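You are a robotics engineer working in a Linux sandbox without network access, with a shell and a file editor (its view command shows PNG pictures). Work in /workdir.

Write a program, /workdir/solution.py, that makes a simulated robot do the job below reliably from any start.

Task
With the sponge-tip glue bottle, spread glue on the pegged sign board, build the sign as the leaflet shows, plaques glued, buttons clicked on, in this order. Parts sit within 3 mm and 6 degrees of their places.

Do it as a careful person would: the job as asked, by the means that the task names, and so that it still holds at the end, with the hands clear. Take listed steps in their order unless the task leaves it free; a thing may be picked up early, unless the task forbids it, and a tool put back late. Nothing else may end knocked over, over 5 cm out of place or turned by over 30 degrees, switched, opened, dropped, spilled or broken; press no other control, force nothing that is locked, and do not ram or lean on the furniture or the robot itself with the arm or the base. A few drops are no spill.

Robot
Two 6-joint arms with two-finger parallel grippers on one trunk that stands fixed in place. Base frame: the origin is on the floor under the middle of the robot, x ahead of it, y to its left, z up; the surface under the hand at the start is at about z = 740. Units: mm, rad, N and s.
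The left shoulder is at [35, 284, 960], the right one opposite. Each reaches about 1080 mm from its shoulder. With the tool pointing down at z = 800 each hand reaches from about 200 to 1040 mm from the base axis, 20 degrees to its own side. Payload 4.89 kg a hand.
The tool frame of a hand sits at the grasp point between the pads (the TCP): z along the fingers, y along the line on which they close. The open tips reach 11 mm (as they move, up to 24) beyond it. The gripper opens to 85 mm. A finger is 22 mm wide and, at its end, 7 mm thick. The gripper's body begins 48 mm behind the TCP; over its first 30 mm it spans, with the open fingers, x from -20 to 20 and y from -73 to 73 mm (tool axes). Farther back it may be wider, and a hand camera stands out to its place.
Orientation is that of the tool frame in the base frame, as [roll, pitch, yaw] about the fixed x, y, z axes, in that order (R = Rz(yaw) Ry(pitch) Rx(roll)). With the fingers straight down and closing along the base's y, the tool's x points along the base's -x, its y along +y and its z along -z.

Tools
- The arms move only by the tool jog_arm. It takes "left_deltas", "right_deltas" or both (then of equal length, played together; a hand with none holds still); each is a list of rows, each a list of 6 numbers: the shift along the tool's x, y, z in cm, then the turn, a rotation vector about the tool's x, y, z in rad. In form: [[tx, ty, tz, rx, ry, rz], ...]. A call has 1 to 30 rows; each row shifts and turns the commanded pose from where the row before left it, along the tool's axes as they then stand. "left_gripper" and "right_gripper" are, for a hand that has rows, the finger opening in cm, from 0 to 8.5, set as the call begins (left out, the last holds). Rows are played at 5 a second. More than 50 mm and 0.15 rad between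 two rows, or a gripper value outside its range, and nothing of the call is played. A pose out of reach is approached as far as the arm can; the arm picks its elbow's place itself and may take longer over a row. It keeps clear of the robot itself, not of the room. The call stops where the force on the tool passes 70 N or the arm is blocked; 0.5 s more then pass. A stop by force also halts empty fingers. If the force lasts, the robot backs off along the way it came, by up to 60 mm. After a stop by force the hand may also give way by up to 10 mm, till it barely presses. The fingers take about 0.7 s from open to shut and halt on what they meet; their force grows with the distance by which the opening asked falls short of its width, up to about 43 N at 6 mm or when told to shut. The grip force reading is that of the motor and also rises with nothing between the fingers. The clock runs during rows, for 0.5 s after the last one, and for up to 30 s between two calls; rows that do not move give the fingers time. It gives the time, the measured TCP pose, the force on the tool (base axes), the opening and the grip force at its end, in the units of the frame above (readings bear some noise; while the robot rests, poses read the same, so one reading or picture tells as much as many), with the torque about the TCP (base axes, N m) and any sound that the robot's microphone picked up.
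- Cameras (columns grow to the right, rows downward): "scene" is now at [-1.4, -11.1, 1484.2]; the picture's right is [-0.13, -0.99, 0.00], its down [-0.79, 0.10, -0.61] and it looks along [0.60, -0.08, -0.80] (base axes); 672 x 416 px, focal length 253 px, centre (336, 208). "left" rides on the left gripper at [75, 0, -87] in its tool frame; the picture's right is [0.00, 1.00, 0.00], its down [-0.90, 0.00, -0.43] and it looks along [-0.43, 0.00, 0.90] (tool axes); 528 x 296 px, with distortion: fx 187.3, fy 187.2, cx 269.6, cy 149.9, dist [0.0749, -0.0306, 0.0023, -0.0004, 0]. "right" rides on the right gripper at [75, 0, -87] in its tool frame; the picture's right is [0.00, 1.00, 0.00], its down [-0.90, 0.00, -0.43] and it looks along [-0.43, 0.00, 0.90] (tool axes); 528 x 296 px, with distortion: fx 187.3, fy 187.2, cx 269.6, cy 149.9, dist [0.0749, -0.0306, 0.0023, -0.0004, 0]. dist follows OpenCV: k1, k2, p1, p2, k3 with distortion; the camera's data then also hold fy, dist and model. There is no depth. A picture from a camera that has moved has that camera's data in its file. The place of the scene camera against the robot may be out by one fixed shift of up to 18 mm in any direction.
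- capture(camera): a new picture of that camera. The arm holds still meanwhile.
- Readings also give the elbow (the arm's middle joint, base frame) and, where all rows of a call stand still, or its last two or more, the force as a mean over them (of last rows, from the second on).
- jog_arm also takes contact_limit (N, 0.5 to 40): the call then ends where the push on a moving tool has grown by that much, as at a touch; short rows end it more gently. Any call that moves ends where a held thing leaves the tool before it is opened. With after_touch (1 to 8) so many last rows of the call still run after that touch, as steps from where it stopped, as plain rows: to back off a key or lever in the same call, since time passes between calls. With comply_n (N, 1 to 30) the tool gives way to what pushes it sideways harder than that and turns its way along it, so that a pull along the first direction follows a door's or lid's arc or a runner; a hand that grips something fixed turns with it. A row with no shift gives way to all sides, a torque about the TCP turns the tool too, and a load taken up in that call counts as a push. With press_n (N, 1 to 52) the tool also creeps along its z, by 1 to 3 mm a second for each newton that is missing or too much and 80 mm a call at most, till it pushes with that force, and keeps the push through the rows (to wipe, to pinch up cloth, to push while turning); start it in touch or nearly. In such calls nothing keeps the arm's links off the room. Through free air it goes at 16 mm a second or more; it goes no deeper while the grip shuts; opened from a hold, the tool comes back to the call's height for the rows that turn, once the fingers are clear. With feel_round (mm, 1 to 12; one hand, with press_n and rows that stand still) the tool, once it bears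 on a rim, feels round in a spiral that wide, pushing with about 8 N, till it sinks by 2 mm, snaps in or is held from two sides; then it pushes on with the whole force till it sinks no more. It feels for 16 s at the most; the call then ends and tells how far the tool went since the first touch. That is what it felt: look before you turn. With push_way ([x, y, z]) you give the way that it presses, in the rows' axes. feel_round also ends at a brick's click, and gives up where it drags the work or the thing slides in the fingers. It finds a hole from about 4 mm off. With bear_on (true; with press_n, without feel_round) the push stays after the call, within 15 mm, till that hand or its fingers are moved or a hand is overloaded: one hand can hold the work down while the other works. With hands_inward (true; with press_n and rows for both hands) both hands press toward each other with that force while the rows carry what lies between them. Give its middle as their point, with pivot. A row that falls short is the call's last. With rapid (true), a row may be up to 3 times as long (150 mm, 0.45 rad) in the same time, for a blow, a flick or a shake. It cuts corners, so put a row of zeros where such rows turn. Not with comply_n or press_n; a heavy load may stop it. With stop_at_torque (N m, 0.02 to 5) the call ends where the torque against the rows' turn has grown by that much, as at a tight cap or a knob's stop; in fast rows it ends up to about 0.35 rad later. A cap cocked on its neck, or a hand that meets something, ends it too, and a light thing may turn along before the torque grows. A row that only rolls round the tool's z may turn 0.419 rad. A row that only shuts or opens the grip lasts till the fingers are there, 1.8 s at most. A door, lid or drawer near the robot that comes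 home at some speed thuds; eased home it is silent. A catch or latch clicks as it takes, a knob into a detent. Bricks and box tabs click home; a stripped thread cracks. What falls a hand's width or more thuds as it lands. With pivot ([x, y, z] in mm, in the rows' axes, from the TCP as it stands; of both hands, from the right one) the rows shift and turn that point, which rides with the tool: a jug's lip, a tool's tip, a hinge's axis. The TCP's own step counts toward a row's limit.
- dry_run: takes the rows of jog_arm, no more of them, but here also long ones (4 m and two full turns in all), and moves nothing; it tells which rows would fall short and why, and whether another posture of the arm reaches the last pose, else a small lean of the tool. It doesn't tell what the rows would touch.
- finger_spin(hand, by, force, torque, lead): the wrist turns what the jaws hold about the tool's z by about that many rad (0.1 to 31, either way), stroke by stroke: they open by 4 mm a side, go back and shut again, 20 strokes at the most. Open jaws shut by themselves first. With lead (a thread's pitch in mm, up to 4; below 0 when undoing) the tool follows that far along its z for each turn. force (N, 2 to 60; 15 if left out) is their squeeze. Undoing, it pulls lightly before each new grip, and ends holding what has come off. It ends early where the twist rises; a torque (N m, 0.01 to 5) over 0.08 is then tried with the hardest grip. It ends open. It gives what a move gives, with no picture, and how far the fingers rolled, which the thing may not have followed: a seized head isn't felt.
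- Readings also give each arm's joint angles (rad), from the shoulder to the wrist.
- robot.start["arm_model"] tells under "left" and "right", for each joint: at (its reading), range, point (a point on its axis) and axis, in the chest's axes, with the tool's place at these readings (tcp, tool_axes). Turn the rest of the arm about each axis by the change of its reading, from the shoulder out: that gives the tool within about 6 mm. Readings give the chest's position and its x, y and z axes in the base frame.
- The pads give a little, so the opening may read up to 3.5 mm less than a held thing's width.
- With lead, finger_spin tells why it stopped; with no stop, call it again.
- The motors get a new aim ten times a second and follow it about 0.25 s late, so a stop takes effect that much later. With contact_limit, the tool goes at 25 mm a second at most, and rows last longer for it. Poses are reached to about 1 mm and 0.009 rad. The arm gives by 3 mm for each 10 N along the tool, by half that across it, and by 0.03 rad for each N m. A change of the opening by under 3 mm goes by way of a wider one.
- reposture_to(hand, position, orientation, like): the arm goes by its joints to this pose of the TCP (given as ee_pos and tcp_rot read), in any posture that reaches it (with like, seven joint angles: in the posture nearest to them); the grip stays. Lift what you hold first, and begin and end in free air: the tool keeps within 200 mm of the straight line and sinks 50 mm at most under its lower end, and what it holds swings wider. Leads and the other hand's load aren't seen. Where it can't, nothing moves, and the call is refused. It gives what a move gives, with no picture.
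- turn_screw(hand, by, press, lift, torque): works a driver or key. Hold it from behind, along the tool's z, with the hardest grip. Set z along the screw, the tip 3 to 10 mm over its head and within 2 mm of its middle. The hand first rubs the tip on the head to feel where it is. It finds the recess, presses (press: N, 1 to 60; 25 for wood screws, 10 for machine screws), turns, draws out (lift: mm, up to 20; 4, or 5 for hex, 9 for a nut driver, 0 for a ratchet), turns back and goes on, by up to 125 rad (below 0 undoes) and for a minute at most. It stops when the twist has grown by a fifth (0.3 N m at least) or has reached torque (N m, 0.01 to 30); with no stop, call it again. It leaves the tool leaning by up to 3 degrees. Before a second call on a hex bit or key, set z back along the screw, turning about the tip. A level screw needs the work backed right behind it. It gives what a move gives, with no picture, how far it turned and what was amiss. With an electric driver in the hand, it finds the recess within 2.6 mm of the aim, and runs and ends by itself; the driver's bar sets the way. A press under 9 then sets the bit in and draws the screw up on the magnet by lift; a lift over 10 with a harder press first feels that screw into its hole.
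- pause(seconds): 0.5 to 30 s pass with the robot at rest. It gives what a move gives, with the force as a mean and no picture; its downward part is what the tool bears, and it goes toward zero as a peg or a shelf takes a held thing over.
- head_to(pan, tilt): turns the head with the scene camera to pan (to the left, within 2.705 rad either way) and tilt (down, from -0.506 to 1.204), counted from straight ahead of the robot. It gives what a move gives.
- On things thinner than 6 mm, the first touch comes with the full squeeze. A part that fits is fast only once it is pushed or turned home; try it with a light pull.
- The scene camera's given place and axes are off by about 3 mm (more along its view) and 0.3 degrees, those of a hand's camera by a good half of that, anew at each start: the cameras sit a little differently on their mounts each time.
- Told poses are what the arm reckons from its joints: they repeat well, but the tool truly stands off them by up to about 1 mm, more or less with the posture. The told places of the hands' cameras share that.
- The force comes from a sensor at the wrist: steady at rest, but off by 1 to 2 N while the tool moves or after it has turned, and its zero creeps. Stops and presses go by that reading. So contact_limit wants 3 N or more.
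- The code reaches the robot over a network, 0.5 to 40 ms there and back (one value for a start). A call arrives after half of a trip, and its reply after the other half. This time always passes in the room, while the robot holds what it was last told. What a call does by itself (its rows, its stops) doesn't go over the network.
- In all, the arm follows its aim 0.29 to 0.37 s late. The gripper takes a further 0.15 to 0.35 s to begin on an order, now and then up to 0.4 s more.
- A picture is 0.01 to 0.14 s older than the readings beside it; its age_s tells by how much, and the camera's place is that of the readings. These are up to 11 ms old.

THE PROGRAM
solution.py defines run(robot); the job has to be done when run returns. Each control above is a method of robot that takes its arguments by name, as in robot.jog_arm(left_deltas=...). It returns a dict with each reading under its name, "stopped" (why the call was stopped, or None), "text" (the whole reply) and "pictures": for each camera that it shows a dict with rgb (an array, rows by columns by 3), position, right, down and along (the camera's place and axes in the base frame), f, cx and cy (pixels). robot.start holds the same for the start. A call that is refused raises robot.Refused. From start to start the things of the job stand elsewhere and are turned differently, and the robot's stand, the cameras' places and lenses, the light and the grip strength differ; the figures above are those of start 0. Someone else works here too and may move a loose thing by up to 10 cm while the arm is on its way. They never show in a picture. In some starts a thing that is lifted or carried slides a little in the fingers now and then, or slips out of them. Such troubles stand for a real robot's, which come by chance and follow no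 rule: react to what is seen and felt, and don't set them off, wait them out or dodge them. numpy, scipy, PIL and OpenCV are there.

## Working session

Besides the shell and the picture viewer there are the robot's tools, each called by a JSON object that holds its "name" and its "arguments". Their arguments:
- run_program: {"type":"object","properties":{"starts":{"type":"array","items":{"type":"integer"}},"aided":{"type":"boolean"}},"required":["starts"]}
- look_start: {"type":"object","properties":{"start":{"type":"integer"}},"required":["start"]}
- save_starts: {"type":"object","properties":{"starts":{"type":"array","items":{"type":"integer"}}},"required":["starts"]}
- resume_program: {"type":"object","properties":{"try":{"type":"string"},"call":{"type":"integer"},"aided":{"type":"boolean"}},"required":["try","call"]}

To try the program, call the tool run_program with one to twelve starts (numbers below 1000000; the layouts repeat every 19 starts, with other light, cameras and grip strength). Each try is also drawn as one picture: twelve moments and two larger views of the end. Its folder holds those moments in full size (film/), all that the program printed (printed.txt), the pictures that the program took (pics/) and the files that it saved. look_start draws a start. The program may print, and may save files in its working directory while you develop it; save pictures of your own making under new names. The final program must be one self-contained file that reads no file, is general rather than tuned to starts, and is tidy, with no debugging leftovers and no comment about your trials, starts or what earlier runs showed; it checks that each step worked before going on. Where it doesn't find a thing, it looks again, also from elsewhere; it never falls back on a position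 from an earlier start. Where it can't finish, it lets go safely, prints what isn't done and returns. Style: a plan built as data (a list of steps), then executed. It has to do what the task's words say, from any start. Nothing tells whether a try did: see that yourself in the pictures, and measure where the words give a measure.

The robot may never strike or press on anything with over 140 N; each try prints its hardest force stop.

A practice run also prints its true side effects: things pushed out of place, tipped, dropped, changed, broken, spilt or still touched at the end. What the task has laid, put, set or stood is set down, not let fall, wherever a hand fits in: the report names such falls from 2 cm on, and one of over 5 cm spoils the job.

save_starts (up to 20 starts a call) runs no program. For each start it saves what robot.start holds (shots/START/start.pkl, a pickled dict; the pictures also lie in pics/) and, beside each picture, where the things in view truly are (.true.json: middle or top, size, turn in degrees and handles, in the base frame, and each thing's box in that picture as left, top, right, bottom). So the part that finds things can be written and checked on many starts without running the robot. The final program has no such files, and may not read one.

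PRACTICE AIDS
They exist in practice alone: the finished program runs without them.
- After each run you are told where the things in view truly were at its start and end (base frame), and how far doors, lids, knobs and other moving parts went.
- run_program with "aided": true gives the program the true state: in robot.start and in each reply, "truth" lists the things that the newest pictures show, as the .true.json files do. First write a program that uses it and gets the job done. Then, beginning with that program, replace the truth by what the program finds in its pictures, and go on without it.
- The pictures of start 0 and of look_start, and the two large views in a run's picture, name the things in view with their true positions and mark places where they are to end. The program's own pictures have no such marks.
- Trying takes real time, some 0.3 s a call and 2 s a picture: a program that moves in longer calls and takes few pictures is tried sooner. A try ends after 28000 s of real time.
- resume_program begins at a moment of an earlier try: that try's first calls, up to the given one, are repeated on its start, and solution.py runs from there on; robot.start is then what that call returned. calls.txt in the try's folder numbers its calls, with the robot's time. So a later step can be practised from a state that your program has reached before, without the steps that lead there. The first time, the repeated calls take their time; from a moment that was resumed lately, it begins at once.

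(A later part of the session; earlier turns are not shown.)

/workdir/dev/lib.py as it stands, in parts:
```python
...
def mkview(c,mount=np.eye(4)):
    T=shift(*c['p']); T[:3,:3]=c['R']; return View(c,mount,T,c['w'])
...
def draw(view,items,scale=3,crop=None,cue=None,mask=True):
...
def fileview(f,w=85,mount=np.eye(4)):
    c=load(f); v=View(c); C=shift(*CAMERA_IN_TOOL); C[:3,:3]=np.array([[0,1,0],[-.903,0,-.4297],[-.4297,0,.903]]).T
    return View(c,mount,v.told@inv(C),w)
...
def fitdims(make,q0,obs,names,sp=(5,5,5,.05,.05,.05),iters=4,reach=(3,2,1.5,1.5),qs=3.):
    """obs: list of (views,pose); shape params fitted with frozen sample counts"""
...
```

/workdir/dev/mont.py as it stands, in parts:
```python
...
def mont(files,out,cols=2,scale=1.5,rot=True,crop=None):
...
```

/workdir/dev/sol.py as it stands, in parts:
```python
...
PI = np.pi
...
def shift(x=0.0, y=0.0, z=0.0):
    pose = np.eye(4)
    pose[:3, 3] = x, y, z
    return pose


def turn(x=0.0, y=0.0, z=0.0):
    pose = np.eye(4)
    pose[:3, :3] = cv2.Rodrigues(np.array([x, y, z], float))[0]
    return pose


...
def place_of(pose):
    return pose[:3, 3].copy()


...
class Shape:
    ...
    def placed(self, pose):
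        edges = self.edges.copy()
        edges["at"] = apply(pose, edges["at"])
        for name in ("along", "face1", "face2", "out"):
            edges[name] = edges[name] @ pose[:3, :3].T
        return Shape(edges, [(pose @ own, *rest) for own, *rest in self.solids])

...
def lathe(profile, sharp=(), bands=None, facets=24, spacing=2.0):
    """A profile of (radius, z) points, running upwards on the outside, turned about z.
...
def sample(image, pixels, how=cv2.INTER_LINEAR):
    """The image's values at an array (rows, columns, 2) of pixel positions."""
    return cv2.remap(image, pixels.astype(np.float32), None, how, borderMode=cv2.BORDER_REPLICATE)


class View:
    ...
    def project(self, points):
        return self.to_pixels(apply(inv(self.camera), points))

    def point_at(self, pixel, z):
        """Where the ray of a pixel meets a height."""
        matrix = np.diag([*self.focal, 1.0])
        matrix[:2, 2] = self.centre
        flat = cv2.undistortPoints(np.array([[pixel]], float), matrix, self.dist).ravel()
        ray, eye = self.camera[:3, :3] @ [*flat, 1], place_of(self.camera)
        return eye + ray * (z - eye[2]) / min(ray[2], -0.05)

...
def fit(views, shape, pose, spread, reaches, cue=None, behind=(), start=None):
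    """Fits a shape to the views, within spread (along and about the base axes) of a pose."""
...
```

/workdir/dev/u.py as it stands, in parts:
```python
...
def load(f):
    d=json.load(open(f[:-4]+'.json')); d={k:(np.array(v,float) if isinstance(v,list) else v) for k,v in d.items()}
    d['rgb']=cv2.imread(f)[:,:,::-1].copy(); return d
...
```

```bash
cd /workdir; cat v/truth.txt | head -70; cat dev/pegs.py; cat dev/mont.py dev/u.py; cat solution.py | tail -40; python3 -c "
import pickle
s=pickle.load(open('shots/0/start.pkl','rb'))
print(s.keys()); import pprint; pprint.pprint(s['arm_model'])"
```

```text
== 0 [562.8, 190.8, 1007.2] [512.2, -337, 1055.3] [-0.129, 0.92] [-0.1, -0.2, 960.1] [('scene', 253.4, (416, 672, 3)), ('right', 187.3, (296, 528, 3)), ('left', 187.3, (296, 528, 3))]
   sponge-tip glue bottle [547, -107, 770] [33, 33, 98] 0 90 [751, 789] 
   pegged sign board [591, -40, 761] [160, 310, 42] -90 0 [740, 782] 
   gingham plaque [703, 331, 750] [116, 58, 8] -97 0 [746, 754] 
   drilled red h letter [421, 332, 749] [44, 48, 12] 46 6 [740, 758] 
   drilled red o letter [682, 207, 752] [44, 48, 12] -1 0 [746, 758] 
   gingham plaque [594, 313, 750] [116, 58, 8] -92 0 [746, 754] 
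   drilled green h letter [574, 197, 752] [44, 48, 12] 59 0 [746, 758] 
   drilled green o letter [733, 131, 752] [44, 48, 12] 88 0 [746, 758] 
   gingham plaque [500, 312, 750] [116, 58, 8] -88 0 [746, 754] 
   drilled red h letter [415, 234, 746] [44, 48, 12] -103 0 [740, 752] 
   drilled red o letter [464, 109, 752] [44, 48, 12] -34 0 [746, 758] 
   long frame rail [596, -355, 756] [16, 310, 20] -90 0 [746, 766] 
   short frame rail [514, -305, 756] [126, 16, 20] 0 0 [746, 766] 
   gold snowflake [406, -282, 745] [29, 28, 10] -86 0 [740, 750] 
   long frame rail [596, -405, 756] [16, 310, 20] -90 0 [746, 766] 
   short frame rail [633, -494, 750] [126, 16, 20] -137 0 [740, 760] 
== 1 [602.3, 165.5, 1029] [566.1, -330.7, 986.6] [-045, 0.902] [-0.1, -0.1, 960] [('scene', 262.9, (416, 672, 3)), ('right', 187.3, (296, 528, 3)), ('left', 187.3, (296, 528, 3))]
   sponge-tip glue bottle [613, -201, 795] [33, 33, 98] 12 0 [746, 844] 
   pegged sign board [606, -33, 761] [160, 310, 42] -88 0 [740, 782] 
   gingham plaque [749, 270, 749] [116, 58, 8] 13 5 [740, 758] 
   drilled red h letter [503, 130, 752] [44, 48, 12] 34 0 [746, 758] 
   drilled red o letter [678, 190, 752] [44, 48, 12] -100 0 [746, 758] 
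   gingham plaque [609, 393, 749] [116, 58, 8] -79 4 [740, 758] 
   drilled green h letter [761, 116, 746] [44, 48, 12] 38 0 [740, 752] 
   drilled green o letter [591, 267, 752] [44, 48, 12] 151 0 [746, 758] 
   gingham plaque [488, 247, 750] [116, 58, 8] 113 0 [746, 754] 
   drilled red h letter [670, 115, 752] [44, 48, 12] -90 0 [746, 758] 
   drilled red o letter [591, 121, 752] [44, 48, 12] -63 0 [746, 758] 
   long frame rail [596, -355, 756] [16, 310, 20] -90 0 [746, 766] 
   short frame rail [629, -502, 750] [126, 16, 20] -63 0 [740, 760] 
   gold snowflake [573, -294, 751] [29, 28, 10] 173 0 [746, 756] 
   long frame rail [596, -405, 756] [16, 310, 20] -90 0 [746, 766] 
   short frame rail [494, -148, 750] [126, 16, 20] -177 0 [740, 760] 
== 2 [575.5, 168.4, 1083.1] [587.8, -327.6, 999] [-0.161, 0.956] [-0, 0.1, 959.8] [('scene', 305.6, (416, 672, 3)), ('right', 187.3, (296, 528, 3)), ('left', 187.3, (296, 528, 3))]
   sponge-tip glue bottle [317, -243, 789] [33, 33, 98] -127 0 [740, 838] 
   pegged sign board [478, -30, 761] [160, 310, 42] -89 0 [740, 782] 
   gingham plaque [576, 302, 750] [116, 58, 8] -89 0 [746, 754] 
   drilled red h letter [342, 111, 752] [44, 48, 12] 54 0 [746, 758] 
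   drilled red o letter [442, 200, 752] [44, 48, 12] 170 0 [746, 758] 
   gingham plaque [485, 345, 750] [116, 58, 8] -90 0 [746, 754] 
   drilled green h letter [347, 198, 752] [44, 48, 12] 53 0 [746, 758] 
   drilled green o letter [719, 230, 746] [44, 48, 12] -131 0 [740, 752] 
   gingham plaque [351, 356, 750] [116, 58, 8] 140 0 [746, 754] 
   drilled red h letter [598, 192, 752] [44, 48, 12] 70 0 [746, 758] 
   drilled red o letter [455, 121, 752] [44, 48, 12] -172 0 [746, 758] 
   long frame rail [659, -392, 756] [16, 310, 20] -89 0 [746, 766] 
   short frame rail [437, -309, 756] [126, 16, 20] 1 0 [746, 766] 
   gold snowflake [451, -176, 751] [29, 28, 10] -115 0 [746, 756] 
   long frame rail [491, -483, 753] [16, 310, 20] -67 3 [740, 767] 
   short frame rail [601, -307, 756] [126, 16, 20] 1 0 [746, 766] 
== 3 [639.5, 215.3, 1001.8] [662.3, -392.5, 998.2] [-0.134, 0.969] [-0, 0, 960] [('scene', 323.6, (416, 672, 3)), ('right', 187.3, (296, 528, 3)), ('left', 187.3, (296, 528, 3))]
   sponge-tip glue bottle [675, -207, 789] [33, 33, 98] 156 0 [740, 838] 
   pegged sign board [491, -40, 761] [160, 310, 42] -90 0 [740, 782] 
   gingham plaque [600, 370, 750] [116, 58, 8] -22 7 [740, 760] 
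   drilled red h letter [416, 102, 752] [44, 48, 12] -14 0 [746, 758] 
   drilled red o letter [564, 189, 752] [44, 48, 12] 158 0 [746, 758] 
   gingham plaque [491, 303, 750] [116, 58, 8] -93 0 [746, 754] 
   drilled green h letter [322, 147, 749] [44, 48, 12] -104 7 [740, 758] 
   drilled green o letter [641, 135, 751] [44, 48, 12] -149 12 [739, 763] 
   gingham plaque [370, 310, 750] [116, 58, 8] -10 0 [746, 754] 
   drilled red h letter [766, 218, 746] [44, 48, 12] 100 0 [740, 752] 
   drilled red o letter [521, 86, 752] [44, 48, 12] 95 0 [746, 758] 
   long frame rail [607, -350, 756] [16, 310, 20] 92 0 [746, 766] 
   short frame rail [367, -292, 756] [126, 16, 20] -83 0 [746, 766] 
   gold snowflake [548, -282, 751] [29, 28, 10] -179 0 [746, 756] 
   long frame rail [486, -469, 754] [16, 310, 20] -112 3 [740, 768] 
   short frame rail [604, -209, 756] [126, 16, 20] -94 0 [746, 766] 
== 4 [676.2, 285.7, 1025.9] [632.4, -304.7, 1025.3] [021, 109] [-0, 0.1, 960.1] [('scene', 272.4, (416, 672, 3)), ('right', 187.3, (296, 528, 3)), ('left', 187.3, (296, 528, 3))]
   sponge-tip glue bottle [253, -174, 789] [33, 33, 98] -99 0 [740, 838] 
from lib import *
from scipy.optimize import least_squares
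def peg(h,r=2.5): return lathe([(0,0),(r,0),(r,h-1.5),(r-1,h),(0,h)],spacing=2.5)
def groups(q):
    v,u1,u2,vs,ur,vr,uc,vc,h1,hs,hr,hc,th,r=q
    return [(s*u,k*v,h1) for k in(-1,0,1) for u in(u1,u2) for s in(-1,1)]+[(0,s*vs,hs) for s in(-1,1)]+[(a*ur,b*vr,hr) for a in(-1,1) for b in(-1,1)]+[(a*uc,b*vc,hc) for a in(-1,1) for b in(-1,1)]
def board(q): return join([peg(h,q[-1]).placed(shift(x,y,0)) for x,y,h in groups(q)])
q0=np.array([94,12,42,47,40,147,72,143,17,8,19,30,12,2.5]); WQ=np.full(14,.01); WQ[[0,5]]=100; WI=float(sys.argv[1])
for s in (0,5,6,8,13,17):
  V=pickle.load(open(f'runs/005_start{s}/views.pkl','rb'))
  t=[t for t in truth(s) if 'board' in t['name']][0]; B0=shift(*t['centre'][:2],752)@turn(z=np.radians(t['yaw']))
  for vs in (V[6:10],V[10:14]):
    views=[mkview(c) for c in vs]; q=q0.copy(); x=np.zeros(12); sp=np.array([5,5,2,.003,.003,.03,2,2,2,.004,.004,.004]); intr=np.zeros(3)
    ic=lambda x:[inv(v.told@motion(x[6:]))@nudged(B0,x[:6]) for v in views]
    for it in range(5):
        sh=board(q)
        for v in views: v.mount=motion(x[6:])
        S=[Sighting(v,sh,nudged(B0,x[:6]),'dowel' if it<1 else None) for v in views]
        x=adjust(S,ic,sp,(6,4,2) if it<1 else (1.5,1.5),x)
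        if it==0: continue
        G=np.array(groups(q)); base=[s_.edges['at'].copy() for s_ in S]; idx=[norm(b[:,None,:2]-G[:,:2],axis=2).argmin(1) for b in base]
        def res(z):
            G2=np.array(groups(z[12:26])); o=[]
            for s_,b,i,T in zip(S,base,idx,ic(z[:12])):
                s_.view.focal=np.array([187.3,187.2])+z[26]; s_.view.centre=np.array([269.6,149.9])+z[27:]
                P=b.copy(); P[:,:2]=G2[i,:2]+(b[:,:2]-G[i,:2])*z[25]/q[-1]; P[:,2]*=G2[i,2]/G[i,2]; s_.edges['at']=P
                o.append(s_.misses(T)*np.sqrt(s_.weights))
            return np.r_[np.concatenate(o),z[:12]/sp*.3,(z[12:26]-q0)*WQ,z[26:]*WI]
        z=least_squares(res,np.r_[x,q,intr],loss='soft_l1',f_scale=.3,x_scale=np.r_[sp,np.ones(17)]).x; x,q,intr=z[:12],z[12:26],z[26:]
    pads=join([prism(rounded_box(22,7.5),37.5,spacing=1.5).placed(shift(0,sg*(vs[0]['w']/2+3.75),tip_reach(vs[0]['w'])-18.75)) for sg in (1,-1)])
    pads.edges=pads.edges[pads.edges['at'][:,2]>0]
    for sg in (1,-1):
      for xx,yy in ((-1,0),(1,0),(1,1)):
        at,l=spaced([11*xx,sg*(vs[0]['w']/2+7.5*yy),-15],[11*xx,sg*(vs[0]['w']/2+7.5*yy),10],1.5)
        pads=pads+Shape(edge_samples(at,UP,[xx,0,0],[0,sg*(2*yy-1),0],l))
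    fv=[View(c) for c in vs]; tl=[v.tool for v in views]
    FS=[Sighting(v,pads,t_,None) for v,t_ in zip(fv,tl)]
    f=adjust(FS,lambda y:[inv(v.told@motion(np.r_[y,x[9:]]))@t_ for v,t_ in zip(fv,tl)],[3,3,3],(3,2,1.5,1.5),x[6:9].copy())
    print(s,'fing-board',f-x[6:9],q[[1,2,3,4,6,7,8,9,10,11,13]],intr,'z',round(752+x[2],1),x[6:9],x[9:]*1000,'%.2f'%np.median(np.abs(res(z))))
mont([draw(views[i],[(board(q),nudged(B0,x[:6]))],3) for i in (0,)],'v/a.png',1,1)
import sys,cv2,numpy as np
def mont(files,out,cols=2,scale=1.5,rot=True,crop=None):
    ims=[cv2.imread(f) if isinstance(f,str) else f for f in files]
    if crop: ims=[i[crop[1]:crop[3],crop[0]:crop[2]] for i in ims]
    if rot: ims=[i[::-1,::-1] for i in ims]
    ims=[cv2.resize(i,None,fx=scale,fy=scale,interpolation=cv2.INTER_CUBIC) for i in ims]
    h=max(i.shape[0] for i in ims); w=max(i.shape[1] for i in ims)
    ims=[cv2.copyMakeBorder(i,0,h-i.shape[0]+2,0,w-i.shape[1]+2,cv2.BORDER_CONSTANT) for i in ims]
    while len(ims)%cols: ims.append(np.zeros_like(ims[0]))
    cv2.imwrite(out,np.vstack([np.hstack(ims[i:i+cols]) for i in range(0,len(ims),cols)]))
import numpy as np, cv2, json, pickle
def load(f):
    d=json.load(open(f[:-4]+'.json')); d={k:(np.array(v,float) if isinstance(v,list) else v) for k,v in d.items()}
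    d['rgb']=cv2.imread(f)[:,:,::-1].copy(); return d
def K(c): return np.array([[c['f'],0,c['cx']],[0,c.get('fy',c['f']),c['cy']],[0,0,1.]])
def ray(c,uv):
    n=cv2.undistortPoints(np.array(uv,float).reshape(-1,1,2),K(c),np.array(c.get('dist',np.zeros(5)),float)).reshape(-1,2)
    return n[:,:1]*c['right']+n[:,1:]*c['down']+c['along']
def hit(c,uv,z):
    r=ray(c,uv); return c['position']+r*((z-c['position'][2])/r[:,2:])
def proj(c,P):
    M=np.array([c['right'],c['down'],c['along']]); Q=(np.array(P,float).reshape(-1,3)-c['position'])@M.T
    return cv2.projectPoints(Q,np.zeros(3),np.zeros(3),K(c),np.array(c.get('dist',np.zeros(5)),float))[0].reshape(-1,2)
def ortho(c,x0,x1,y0,y1,z,res):
    X,Y=np.meshgrid(np.arange(x1,x0,-res),np.arange(y1,y0,-res),indexing='ij')
    P=np.stack([X,Y,0*X+z],-1).reshape(-1,3)
    M=np.array([c['right'],c['down'],c['along']]); Q=(P-c['position'])@M.T
    uv=proj(c,P); bad=(Q[:,2]<1)|(np.hypot(Q[:,0],Q[:,1])>1.7*Q[:,2]); uv[bad]=-9
    return cv2.remap(c['rgb'][:,:,::-1],uv.reshape(*X.shape,2).astype(np.float32),None,cv2.INTER_CUBIC)
    L=Arm(robot,'left'); R=Arm(robot,'right'); L.quiet=R.quiet=True
    out={}; k=dict(step=60,rstep=.3,rapid=True,still=2)
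    def around(A,name,p,yaws,z):
        A.go([A.cp[0],A.cp[1],max(A.cp[2],890)],**k); A.go([p[0],p[1],890],down(yaws[0]),**k); out[name]=[]
        for y in yaws:
            Rm=down(y,-.35); c=np.array([p[0],p[1],z])+Rm@[18,0,0]*[1,1,0]
            A.go(c,Rm,**k); out[name].append(A.shot())
    h=np.pi/2
    around(L,'plaque',(353,345),(-h,0,h),782)
    around(L,'O',(376,233),(h,0,-h),776)
    around(L,'H',(264,386),(-h,0,h),776)
    around(L,'boardL',(513,12),(-h,0,h),803)
    around(L,'boardL2',(337,3),(h,0,-h),803)
    L.go([400,100,900],**k); L.go([450,350,950],**k)
    around(R,'flake',(525,-370),(-h,0,h),786)
    around(R,'ubutton',(328,-406),(-h,0,h),786)
    around(R,'short',(318,-235),(-h,0,h),796)
    R.go([318,-235,900],**k); R.go([450,-70,900],down(h),**k)
    L.cam([450,130,900],down(-h,np.radians(64)),**k); out['grip']=[]
    for w in (85,50,16):
        R.jog([[0]*6],grip=w); c=L.shot(); c['other']=(R.p,R.R,R.w); out['grip'].append(c); out['grip'].append(R.shot())
    L.cam([450,200,930],down(-h,np.radians(64)),**k); R.go([450,-70,900],down(0),**k); c=L.shot(); c['other']=(R.p,R.R,R.w); out['grip'].append(c)
    pickle.dump(out,open('views.pkl','wb'))
    L.go([450,400,950],**k)
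    print(robot.dry_run(right_deltas=[[0,0,0,0,0,0]])['text']); print(robot.dry_run(right_deltas=[[-90,0,0,0,0,0]]))
    rng=np.random.default_rng(0)
    def e(): return np.round(np.r_[R.p-R.cp,1000*Rot.from_matrix(R.R@R.cR.T).as_rotvec()],1).tolist()
    for ax in (0,1):
        s=[]
        for d in [.3]*6+[-.3]*6:
            R.go(R.cp+np.eye(3)[ax]*d); s.append(np.round(R.p-R.cp,1).tolist())
        print(ax,s)
    s=[]
    for d in [1,2,3,4,5,6,7,8,7,6,5,4,3,2]:
        R.go(R.cp,down(d*.001)); s.append(e()[5])
    print(s)
    for i in range(3):
        R.go([450+rng.normal()*20,-70,900],down(rng.normal()*.3),still=2); s=[e()]
        for d in (10,3,3,3): R.go(R.cp-[0,0,d],step=5); s.append(e())
        print(s)
dict_keys(['stopped', 'text', 't', 'left_ee_pos', 'left_tcp_rot', 'left_ft_force', 'left_ft_torque', 'left_width', 'left_grasp_force', 'left_joint angles', 'left_elbow', 'right_ee_pos', 'right_tcp_rot', 'right_ft_force', 'right_ft_torque', 'right_width', 'right_grasp_force', 'right_joint angles', 'right_elbow', 'chest position', 'chest axes', 'head pan, tilt', 'pictures', 'arm_model'])
{'left': {'at': [0.18256, 0.15673, 0.0, 1.75353, 1.91026, 1.57027, 0.18343],
          'axis': [[0.0, 0.0, -1.0],
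                   [0.1815, 0.9834, 0.0],
                   [0.0, 0.0, 0.0],
                   [0.1815, 0.9834, 0.0],
                   [-0.1815, -0.9834, 0.0],
                   [0.9834, -0.1815, 0.0],
                   [0.0001, 0.0005, 1.0]],
          'point': [[60.0, 420.0, 0.0],
                    [35.0, 284.3, 0.0],
                    [35.0, 284.3, 0.0],
                    [124.0, 401.1, 419.8],
                    [487.4, 334.0, 289.3],
                    [464.4, 209.1, 289.3],
                    [562.7, 190.9, 189.3]],
          'range': [[-2.96706, 2.96706],
                    [-1.65806, 1.95477],
                    [0.0, 0.0],
                    [0.03491, 2.86234],
                    [-1.15192, 4.76475],
                    [-2.96706, 2.96706],
                    [-3.05433, 3.05433]],
          'slides': [False, False, False, False, False, False, False],
          'tcp': [562.7, 190.8, 47.2],
          'tool_axes': [[-1.0, -0.001, 0.0001],
                        [-0.001, 1.0, -0.0005],
                        [-0.0001, -0.0005, -1.0]]},
 'right': {'at': [-0.11519, -0.10036, 0.0, 1.89072, 1.78896, 1.57045, -0.11502],
           'axis': [[0.0, 0.0, 1.0],
                    [0.115, 0.9934, 0.0],
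                    [0.0, 0.0, 0.0],
                    [0.115, 0.9934, 0.0],
                    [-0.115, -0.9934, 0.0],
                    [-0.9934, 0.115, 0.0015],
                    [-0.0014, 0.0005, -1.0]],
           'point': [[60.0, -420.0, 0.0],
                     [75.9, -282.9, 0.0],
                     [75.9, -282.9, 0.0],
                     [18.5, -408.2, 422.9],
                     [398.6, -452.1, 337.5],
                     [413.2, -326.0, 337.5],
                     [512.4, -337.4, 237.3]],
           'range': [[-2.96706, 2.96706],
                     [-1.65806, 1.95477],
                     [0.0, 0.0],
                     [0.03491, 2.86234],
                     [-1.15192, 4.76475],
                     [-2.96706, 2.96706],
                     [-3.05433, 3.05433]],
           'slides': [False, False, False, False, False, False, False],
           'tcp': [512.2, -337.3, 95.3],
           'tool_axes': [[-1.0, 0.0002, 0.0014],
                         [0.0002, 1.0, 0.0005],
                         [-0.0014, 0.0005, -1.0]]}}
```

View /workdir/start0/pics/000_scene.png

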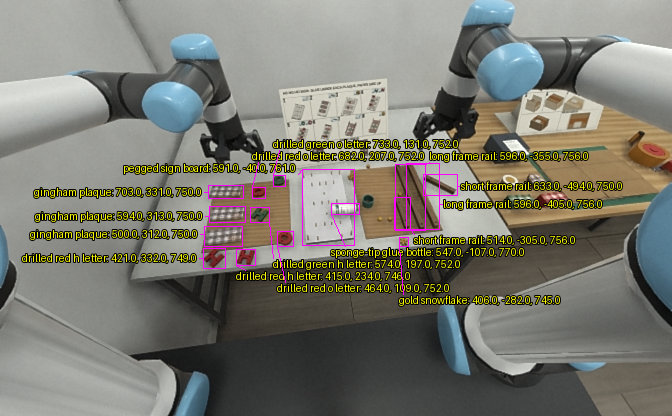

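```bash
cd /workdir; ls runs/003_start14/pics | head -80 | tr '\n' ' '; ls v | head -50; grep -E "^==|bottle|board" v/truth.txt | cut -c1-110
```

```text
000_left.json 000_left.png 000_right.json 000_right.png 000_scene.json 000_scene.png 003_right.json 003_right.png 004_scene.json 004_scene.png 006_right.json 006_right.png 008_right.json 008_right.png 010_right.json 010_right.png 013_right.json 013_right.png 015_right.json 015_right.png 017_right.json 017_right.png 019_right.json 019_right.png 022_right.json 022_right.png 024_right.json 024_right.png 026_right.json 026_right.png 030_right.json 030_right.png 032_right.json 032_right.png 035_right.json 035_right.png 037_right.json 037_right.png 041_right.json 041_right.png 043_right.json 043_right.png 046_right.json 046_right.png 049_right.json 049_right.png 051_right.json 051_right.png 056_left.json 056_left.png 058_left.json 058_left.png 061_left.json 061_left.png a.png
all0.png
all12.png
all18.png
all6.png
b.png
truth.txt
== 0 [562.8, 190.8, 1007.2] [512.2, -337, 1055.3] [-0.129, 0.92] [-0.1, -0.2, 960.1] [('scene', 253.4, (416, 6
   sponge-tip glue bottle [547, -107, 770] [33, 33, 98] 0 90 [751, 789] 
   pegged sign board [591, -40, 761] [160, 310, 42] -90 0 [740, 782] 
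== 1 [602.3, 165.5, 1029] [566.1, -330.7, 986.6] [-045, 0.902] [-0.1, -0.1, 960] [('scene', 262.9, (416, 672, 
   sponge-tip glue bottle [613, -201, 795] [33, 33, 98] 12 0 [746, 844] 
   pegged sign board [606, -33, 761] [160, 310, 42] -88 0 [740, 782] 
== 2 [575.5, 168.4, 1083.1] [587.8, -327.6, 999] [-0.161, 0.956] [-0, 0.1, 959.8] [('scene', 305.6, (416, 672,
   sponge-tip glue bottle [317, -243, 789] [33, 33, 98] -127 0 [740, 838] 
   pegged sign board [478, -30, 761] [160, 310, 42] -89 0 [740, 782] 
== 3 [639.5, 215.3, 1001.8] [662.3, -392.5, 998.2] [-0.134, 0.969] [-0, 0, 960] [('scene', 323.6, (416, 672, 3
   sponge-tip glue bottle [675, -207, 789] [33, 33, 98] 156 0 [740, 838] 
   pegged sign board [491, -40, 761] [160, 310, 42] -90 0 [740, 782] 
== 4 [676.2, 285.7, 1025.9] [632.4, -304.7, 1025.3] [021, 109] [-0, 0.1, 960.1] [('scene', 272.4, (416, 672, 3
   sponge-tip glue bottle [253, -174, 789] [33, 33, 98] -99 0 [740, 838] 
   pegged sign board [422, 15, 761] [160, 310, 42] -93 0 [740, 782] 
== 5 [521.6, 205.6, 1064.2] [512.8, -226.4, 1066.2] [-0.124, 0.929] [0.1, 0.2, 959.9] [('scene', 320.3, (416, 
   sponge-tip glue bottle [479, -189, 795] [33, 33, 98] 123 0 [746, 844] 
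   pegged sign board [541, -40, 761] [160, 310, 42] -90 0 [740, 782] 
== 6 [648.6, 261, 1002.5] [621.9, -311.9, 1016] [028, 0.969] [0, 0, 960] [('scene', 293.7, (416, 672, 3)), ('r
   sponge-tip glue bottle [706, -198, 778] [33, 33, 98] -153 50 [730, 826] 
   pegged sign board [491, -40, 761] [160, 310, 42] -90 0 [740, 782] 
== 7 [606.6, 101.9, 1021.8] [650.8, -442.1, 1032.6] [-0.126, 0.941] [-0.1, -0.2, 960] [('scene', 267.1, (416, 
   sponge-tip glue bottle [639, -488, 789] [33, 33, 98] 56 0 [740, 838] 
   pegged sign board [541, -40, 761] [160, 310, 42] -90 0 [740, 782] 
== 8 [534.6, 168.6, 1078] [519.2, -213, 1056] [-005, 0.972] [-0, 0, 960] [('scene', 303.3, (416, 672, 3)), ('r
   sponge-tip glue bottle [659, -254, 795] [33, 33, 98] 101 0 [746, 844] 
   pegged sign board [469, -32, 761] [160, 310, 42] -87 0 [740, 782] 
== 9 [563, 225.1, 1070.4] [512.1, -228.1, 1034.5] [-054, 114] [0, 0.2, 959.9] [('scene', 274.6, (416, 672, 3))
   sponge-tip glue bottle [266, -185, 789] [33, 33, 98] -146 0 [740, 838] 
   pegged sign board [441, 10, 761] [160, 310, 42] -90 0 [740, 782] 
== 10 [552.5, 218.4, 982.5] [596.6, -344.7, 1010] [-009, 0.89] [0.1, -0, 960] [('scene', 293.4, (416, 672, 3))
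   sponge-tip glue bottle [418, -156, 789] [33, 33, 98] 161 0 [740, 838] 
   pegged sign board [591, -40, 761] [160, 310, 42] -90 0 [740, 782] 
== 11 [582.5, 256, 986.7] [536.7, -329.4, 1046.9] [-0.141, 0.922] [-0.2, 0.1, 960] [('scene', 328.9, (416, 672
   sponge-tip glue bottle [453, -171, 795] [33, 33, 98] -178 0 [746, 844] 
   pegged sign board [634, -52, 761] [160, 310, 42] -92 0 [740, 782] 
== 12 [542.1, 142.7, 982.1] [620.7, -438.6, 991.8] [002, 0.953] [0.1, 0.1, 960] [('scene', 306.1, (416, 672, 3
   sponge-tip glue bottle [675, -208, 789] [33, 33, 98] -64 0 [740, 838] 
   pegged sign board [496, -50, 761] [160, 310, 42] -88 0 [740, 782] 
== 13 [542.2, 142.8, 1028.3] [597.2, -353.5, 1008.4] [-045, 13] [0, 0.1, 960.1] [('scene', 283.5, (416, 672, 3
   sponge-tip glue bottle [459, -208, 795] [33, 33, 98] 104 0 [746, 844] 
   pegged sign board [425, 8, 761] [160, 310, 42] -87 0 [740, 782] 
== 14 [568.9, 310.6, 1001.3] [522.9, -202, 1050.9] [-0.136, 121] [-0.1, -0, 960] [('scene', 336.3, (416, 672, 
   sponge-tip glue bottle [266, -193, 789] [33, 33, 98] 80 0 [740, 838] 
   pegged sign board [441, 24, 761] [160, 310, 42] -86 0 [740, 782] 
== 15 [633.9, 212.1, 1028.5] [599.5, -216.1, 1049.6] [024, 128] [-0.1, -0.1, 960.1] [('scene', 333.3, (416, 67
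   sponge-tip glue bottle [571, -242, 795] [33, 33, 98] 53 0 [746, 844] 
   pegged sign board [441, 10, 761] [160, 310, 42] -90 0 [740, 782] 
== 16 [570.4, 276.7, 1066.2] [655.8, -206.6, 1016.1] [099, 0.841] [0, -0, 960] [('scene', 256.9, (416, 672, 3)
   sponge-tip glue bottle [600, -395, 789] [33, 33, 98] -76 0 [740, 838] 
   pegged sign board [691, 60, 761] [160, 310, 42] -90 0 [740, 782] 
== 17 [630.5, 195.9, 1023.3] [670.9, -428.2, 1046.4] [007, 179] [-0.1, 0, 959.9] [('scene', 335.5, (416, 672, 
   sponge-tip glue bottle [288, -182, 795] [33, 33, 98] 140 0 [746, 844] 
   pegged sign board [385, -45, 761] [160, 310, 42] -90 0 [740, 782] 
== 18 [600.7, 161.5, 1049.7] [622.7, -377.4, 1068.9] [-0.127, 0.983] [-0.2, -0, 960.1] [('scene', 326.2, (416,
   sponge-tip glue bottle [340, -235, 795] [33, 33, 98] -144 0 [746, 844] 
   pegged sign board [491, -40, 761] [160, 310, 42] -90 0 [740, 782] 
```

```bash
cd /workdir; python3 -c "
import sys; sys.path.insert(0,'dev')
from mont import mont
mont([f'runs/003_start14/pics/{n}_right.png' for n in ('006','010','015','019','022','026')],'v/a.png',2,1.7)"
```

```text
(no output)
```

View /workdir/v/a.png

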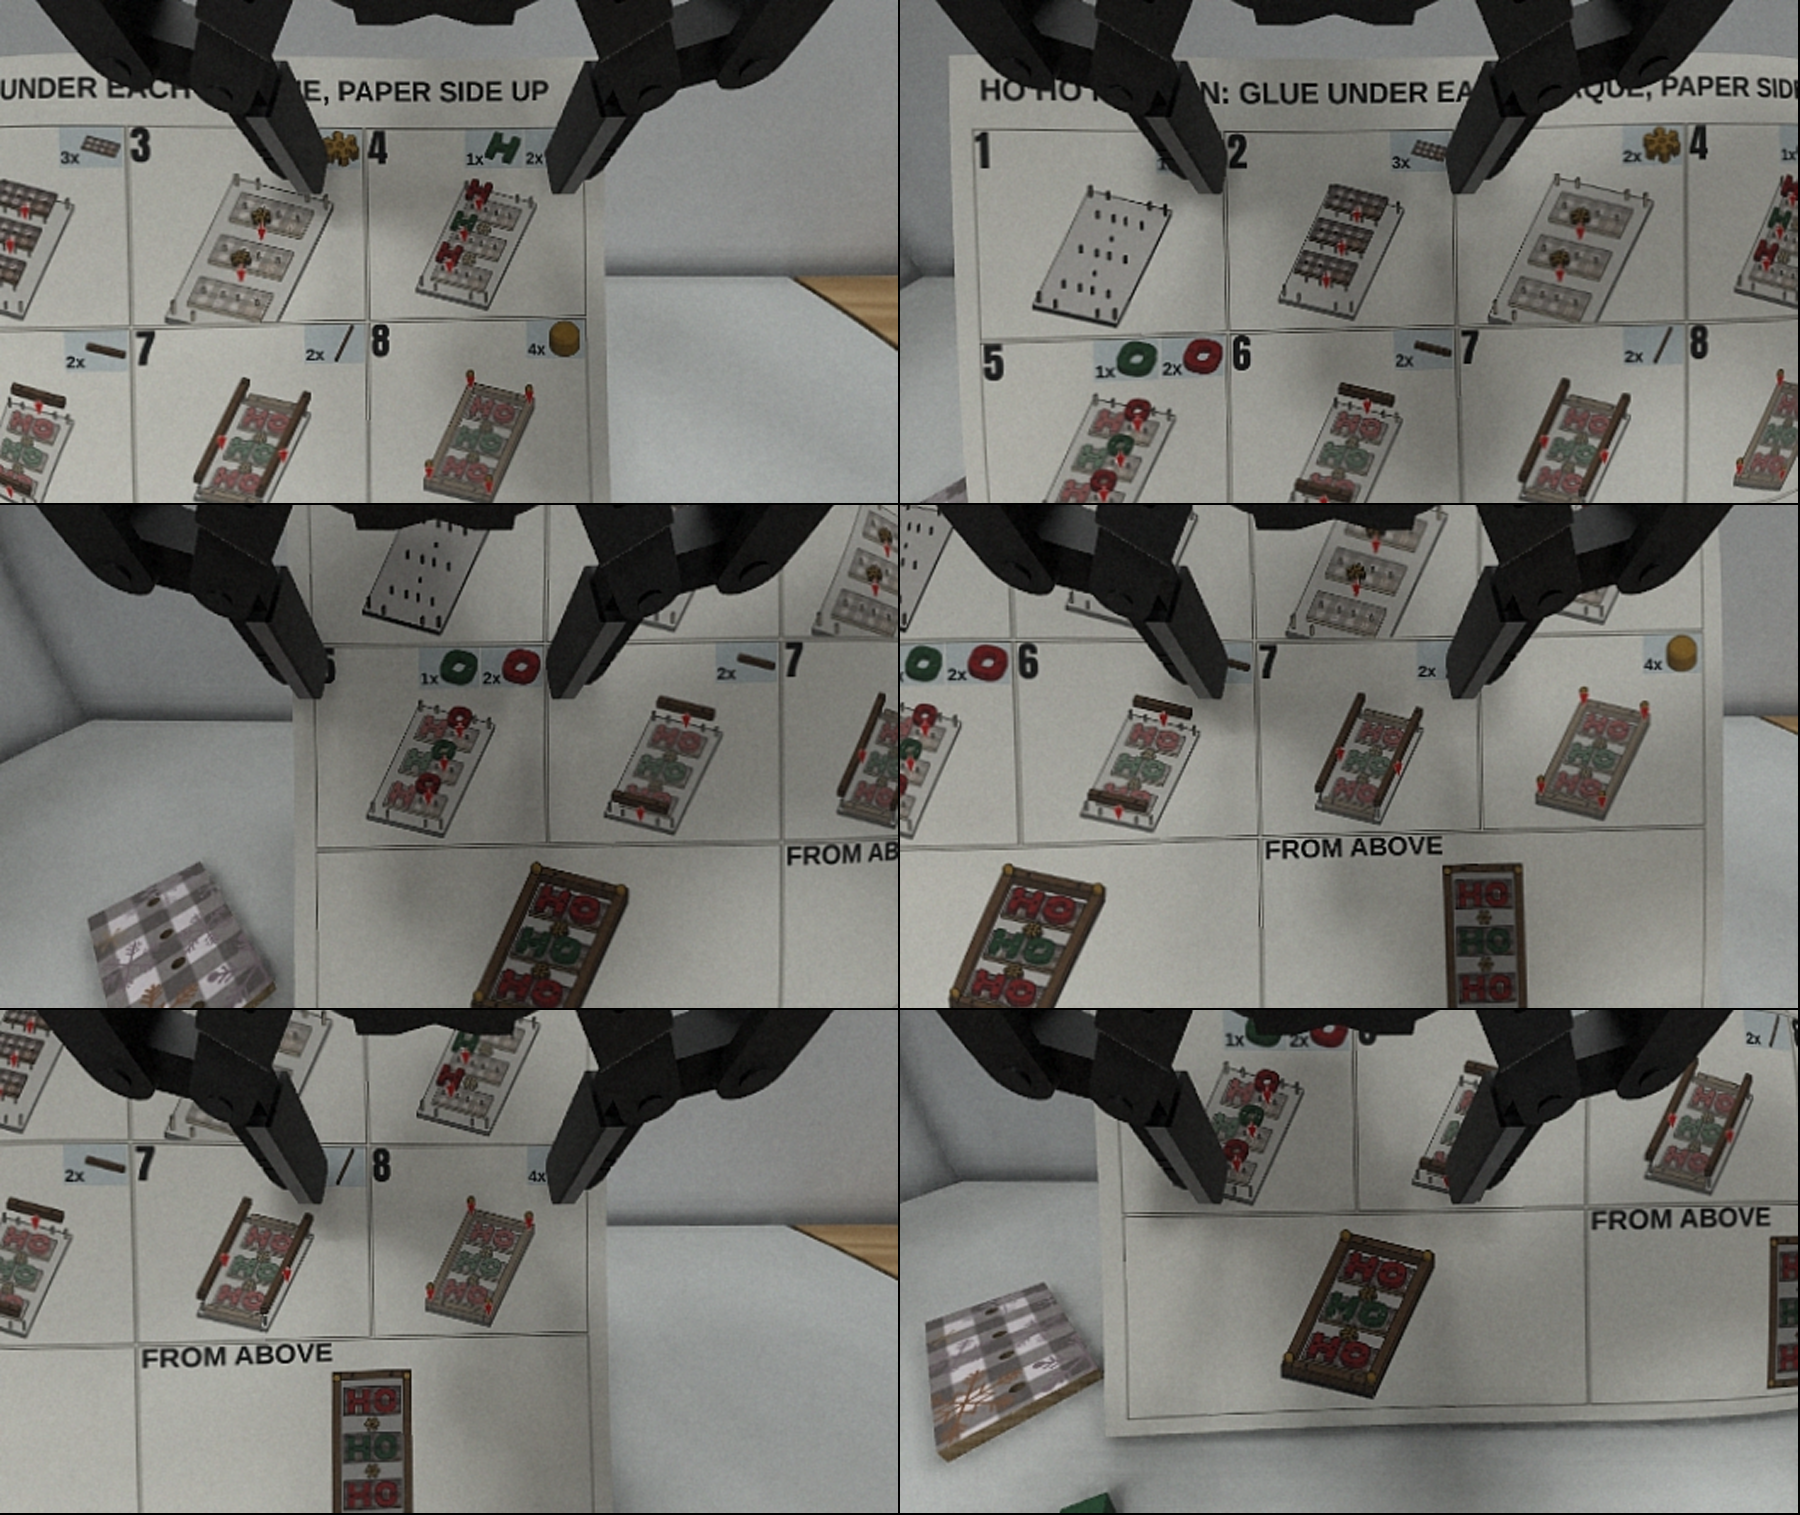

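```bash
cd /workdir; ls runs/004_start14/pics | grep png | tr '\n' ' '; cat > dev/b1.py <<'E'
from lib import *
ims=[]
def crop(v,p,sc,size=(400,400)):
    im=draw(v,[],sc,mask=False); c=(v.project(np.array(p,float))+.5)*sc
    if not(0<c[0]<im.shape[1] and 0<c[1]<im.shape[0]): return
    ims.append(cv2.getRectSubPix(im,size,tuple(map(float,c))))
for f in sorted(glob.glob('runs/004_start14/pics/*t.png'))[:6]+sorted(glob.glob('runs/003_start14/pics/0[345]*t.png')):
    v=fileview(f); d=norm(place_of(v.camera)-(266,-193,789))
    if d<290: n=len(ims); crop(v,(266,-193,789),d/65); print(f,round(d),len(ims)>n)
for s,p in ((0,(547,-107,770)),(6,(706,-198,778)),(13,(459,-208,795))):
    V=[mkview(c) for c in pickle.load(open(f'runs/005_start{s}/views.pkl','rb'))]
    o=sorted(range(14),key=lambda i:norm(place_of(V[i].camera)-p)); n0=len(ims)
    for i in o:
        n=len(ims); crop(V[i],p,norm(place_of(V[i].camera)-p)/65)
        if len(ims)>n: print(s,i)
        if len(ims)-n0>=3: break
mont(ims[:15],'v/a.png',5,.9)
E
python3 dev/b1.py
```

```text
000_left.png 000_right.png 000_scene.png 017_right.png 022_left.png 024_left.png 027_left.png 033_left.png 038_left.png 045_left.png 053_left.png 055_right.png 057_left.png 062_left.png 067_left.png 072_left.png 077_left.png 082_left.png 087_left.png runs/004_start14/pics/017_right.png 211 True
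runs/003_start14/pics/037_right.png 261 False
runs/003_start14/pics/041_right.png 205 False
runs/003_start14/pics/043_right.png 157 False
runs/003_start14/pics/046_right.png 193 True
runs/003_start14/pics/049_right.png 246 True
runs/003_start14/pics/051_right.png 203 True
0 9
0 10
0 12
6 5
6 3
6 6
13 3
13 1
13 11
```

View /workdir/v/a.png

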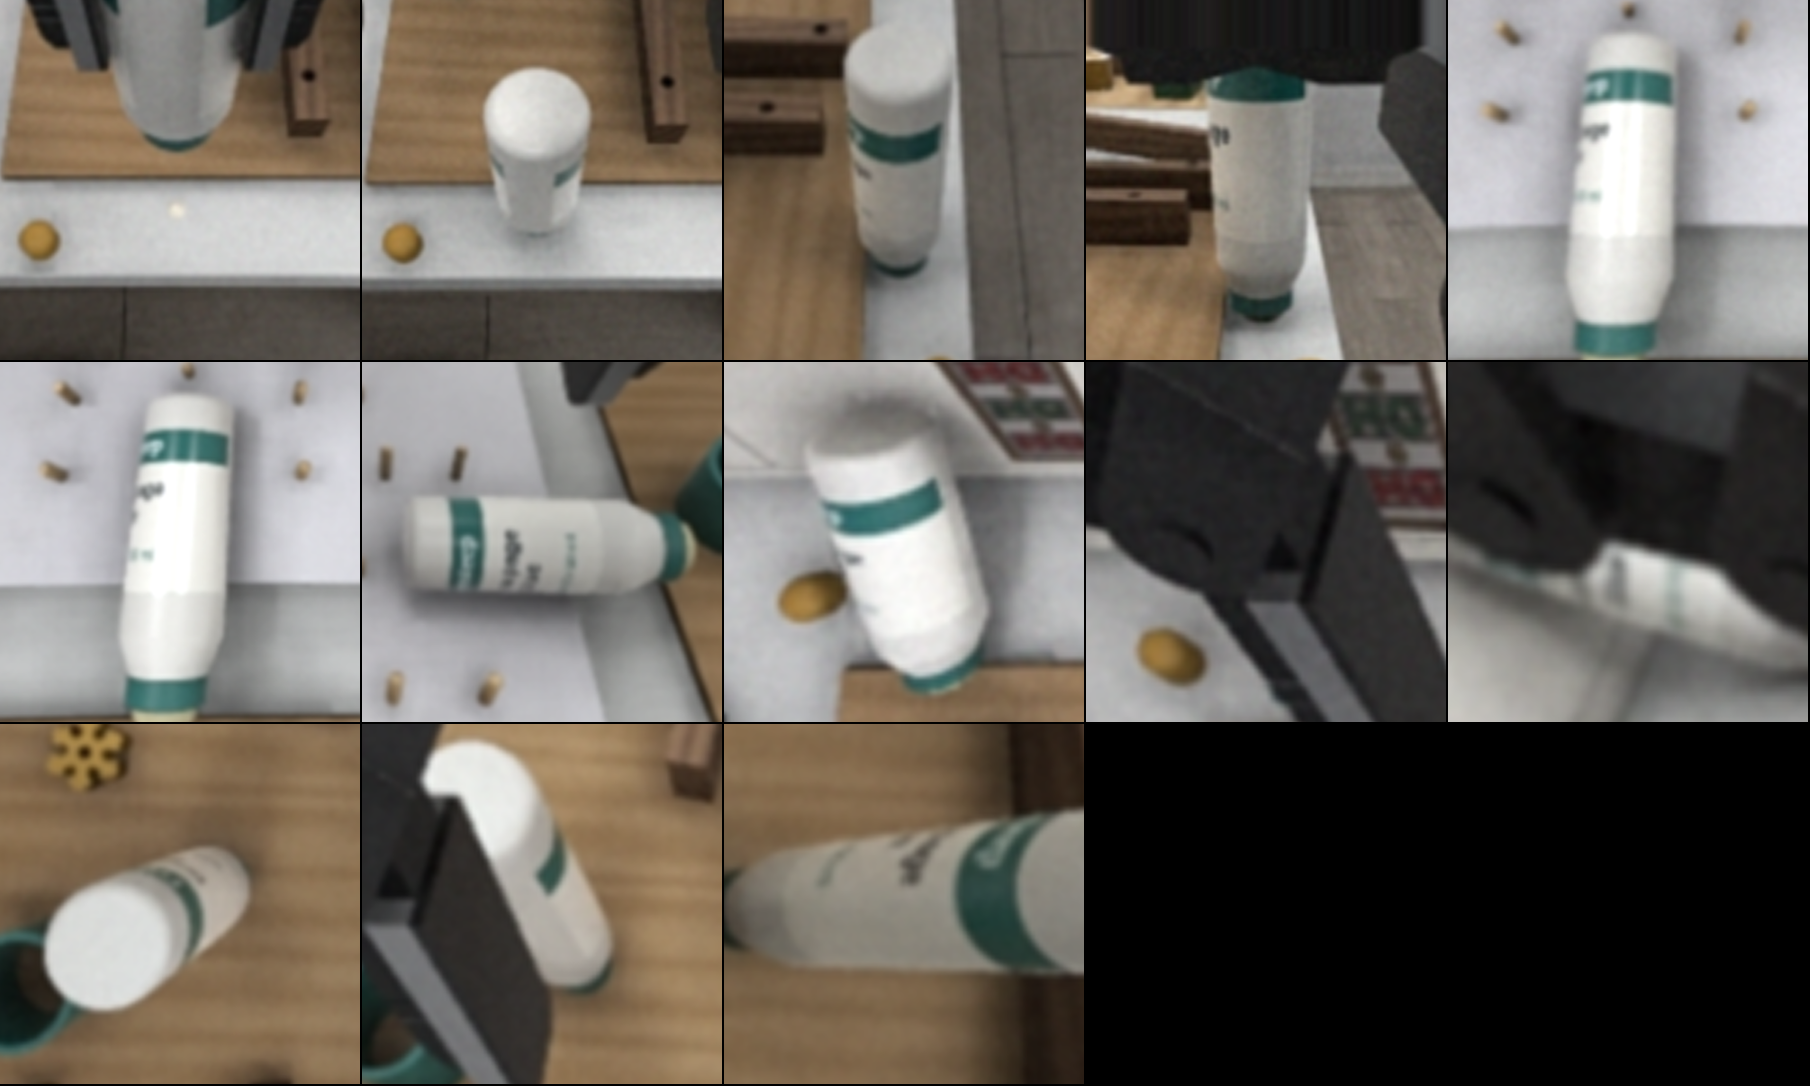

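```bash
cd /workdir; cat > dev/b2.py <<'E'
from lib import *
F=lambda n:fileview(f'runs/003_start14/pics/{n}.png')
V0=[mkview(c) for c in pickle.load(open(f'runs/005_start0/views.pkl','rb'))]
def BO(q):
    rs,z1,rc,z2,z3,R,b1,b2,zt,rt=q
    return lathe([(0,0),(rs,0),(rs,z1-.3),(rc,z1),(rc,z2),(R,z3),(R,b1),(R,b2),(R,zt),(rt,98),(0,98)],bands=[(z1,z2),(b1,b2)],spacing=3).placed(shift(z=-49))
q0=[10,4,12,12,28,16.5,74,85,95,14]; sh=BO(q0); obs=[]
L=shift(547,-107,770)@turn(-PI/2)
for v,p in [(V0[9],L),(V0[10],L),(V0[12],L),(F('049_right'),shift(266,-193,789)),(F('051_right'),shift(266,-193,789))]:
    p=fit([v],sh,p,[3,3,2,.01,.01,.02],(8,6,4,2),'teal').pose; obs.append(([v],p))
q,sh,P=fitdims(BO,q0,obs,'rs z1 rc z2 z3 R b1 b2 zt rt',sp=(3,3,2,.01,.01,.02))
ims=[draw(o[0][0],[(sh,p)],2.5,(400,400)) for o,p in zip(obs,P)]
V=pickle.load(open(f'runs/006_start13/views.pkl','rb'))
def BU(q):
    R,h,hc,r,r1,z1,r2,z2=q
    return lathe([(0,3),(r,3),(r,-6.5),(R,-6.5),(R,hc),(r1,z1),(r2,z2),(0,h)],sharp=(2,3))
c=V['short'][0]; v=mkview(c); pb=v.point_at([527-233/1.25,295-(1000-744)/1.25],752.5); v2=F('051_right'); pb2=v2.point_at([527-961/3.5,295-428/3.5],746.5)
v3=mkview(V['ubutton'][1]); pl=v3.point_at([527-(1647-1324)/1.25,295-(484-372)/1.25],746.5)
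v4=mkview(V['flake'][1]); p4=v4.point_at([527-(1072-662)/1.25,295-(632-372)/1.25],748); print(p4,pl)
v5=F('041_right'); p5=v5.point_at([527-262/1.8,295-(1306-1070)/1.8],752.5)
q0=[8,6.5,3,3.2,7,5,4,6.3]; sh=BU(q0); obs=[]
allv=[mkview(c) for c in V['flake']+V['ubutton']+V['short']]
near=lambda p:[v for v in allv if norm(place_of(v.camera)-p)<230 and sample(v.clear,v.project(p)[None,None])[0,0]>.9]
best=max((fit(near(p4),sh,shift(*p4)@turn(z=a)@turn(y=PI/2),[3,3,2,.02,.02,.3],(5,3,2,1.5,1.5)) for a in np.arange(12)*PI/6),key=lambda f:f.score); print(best.score,len(near(p4)),len(near(pl)))
for vs,p in [([v2],shift(*pb2)),(near(pl),shift(*pl)@turn(PI)),(near(p4),best.pose),(near(pb),shift(*pb)),([v5],shift(*p5))]:
    for v_ in vs: obs.append(([v_],fit([v_],sh,p,[3,3,.5,.01,.01,.1],(6,4,3,2),'gold').pose))
q,sh,P=fitdims(BU,q0,obs,'R h hc r r1 z1 r2 z2',sp=(3,3,1,.02,.02,.2))
ims+=[draw(o[0][0],[(sh,p)],10,(400,400)) for o,p in zip(obs,P)]
mont(ims[:15],'v/a.png',5,.9)
E
python3 dev/b2.py
```

```text
rs=9.66 z1=3.46 rc=12.10 z2=11.11 z3=21.70 R=16.84 b1=73.05 b2=84.01 zt=95.21 rt=13.29 med 0.14
[ 434.28 -420.37  748.  ] [ 330.68 -404.33  746.5 ]
0.6644885208642497 3 3Traceback (most recent call last):
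  File "/workdir/dev/b2.py", line 27, in <module>
    q,sh,P=fitdims(BU,q0,obs,'R h hc r r1 z1 r2 z2',sp=(3,3,1,.02,.02,.2))
           ~~~~~~~^^^^^^^^^^^^^^^^^^^^^^^^^^^^^^^^^^^^^^^^^^^^^^^^^^^^^^^^
  File "/workdir/dev/lib.py", line 42, in fitdims
    sh=mk(q); J=np.array([(mk(q+.01*e).edges['at']-sh.edges['at'])/.01 for e in np.eye(n)])
                           ~~~~~~~~~~~~~~~~~~~~~~~^~~~~~~~~~~~~~~
ValueError: operands could not be broadcast together with shapes (384,3) (336,3) 
```

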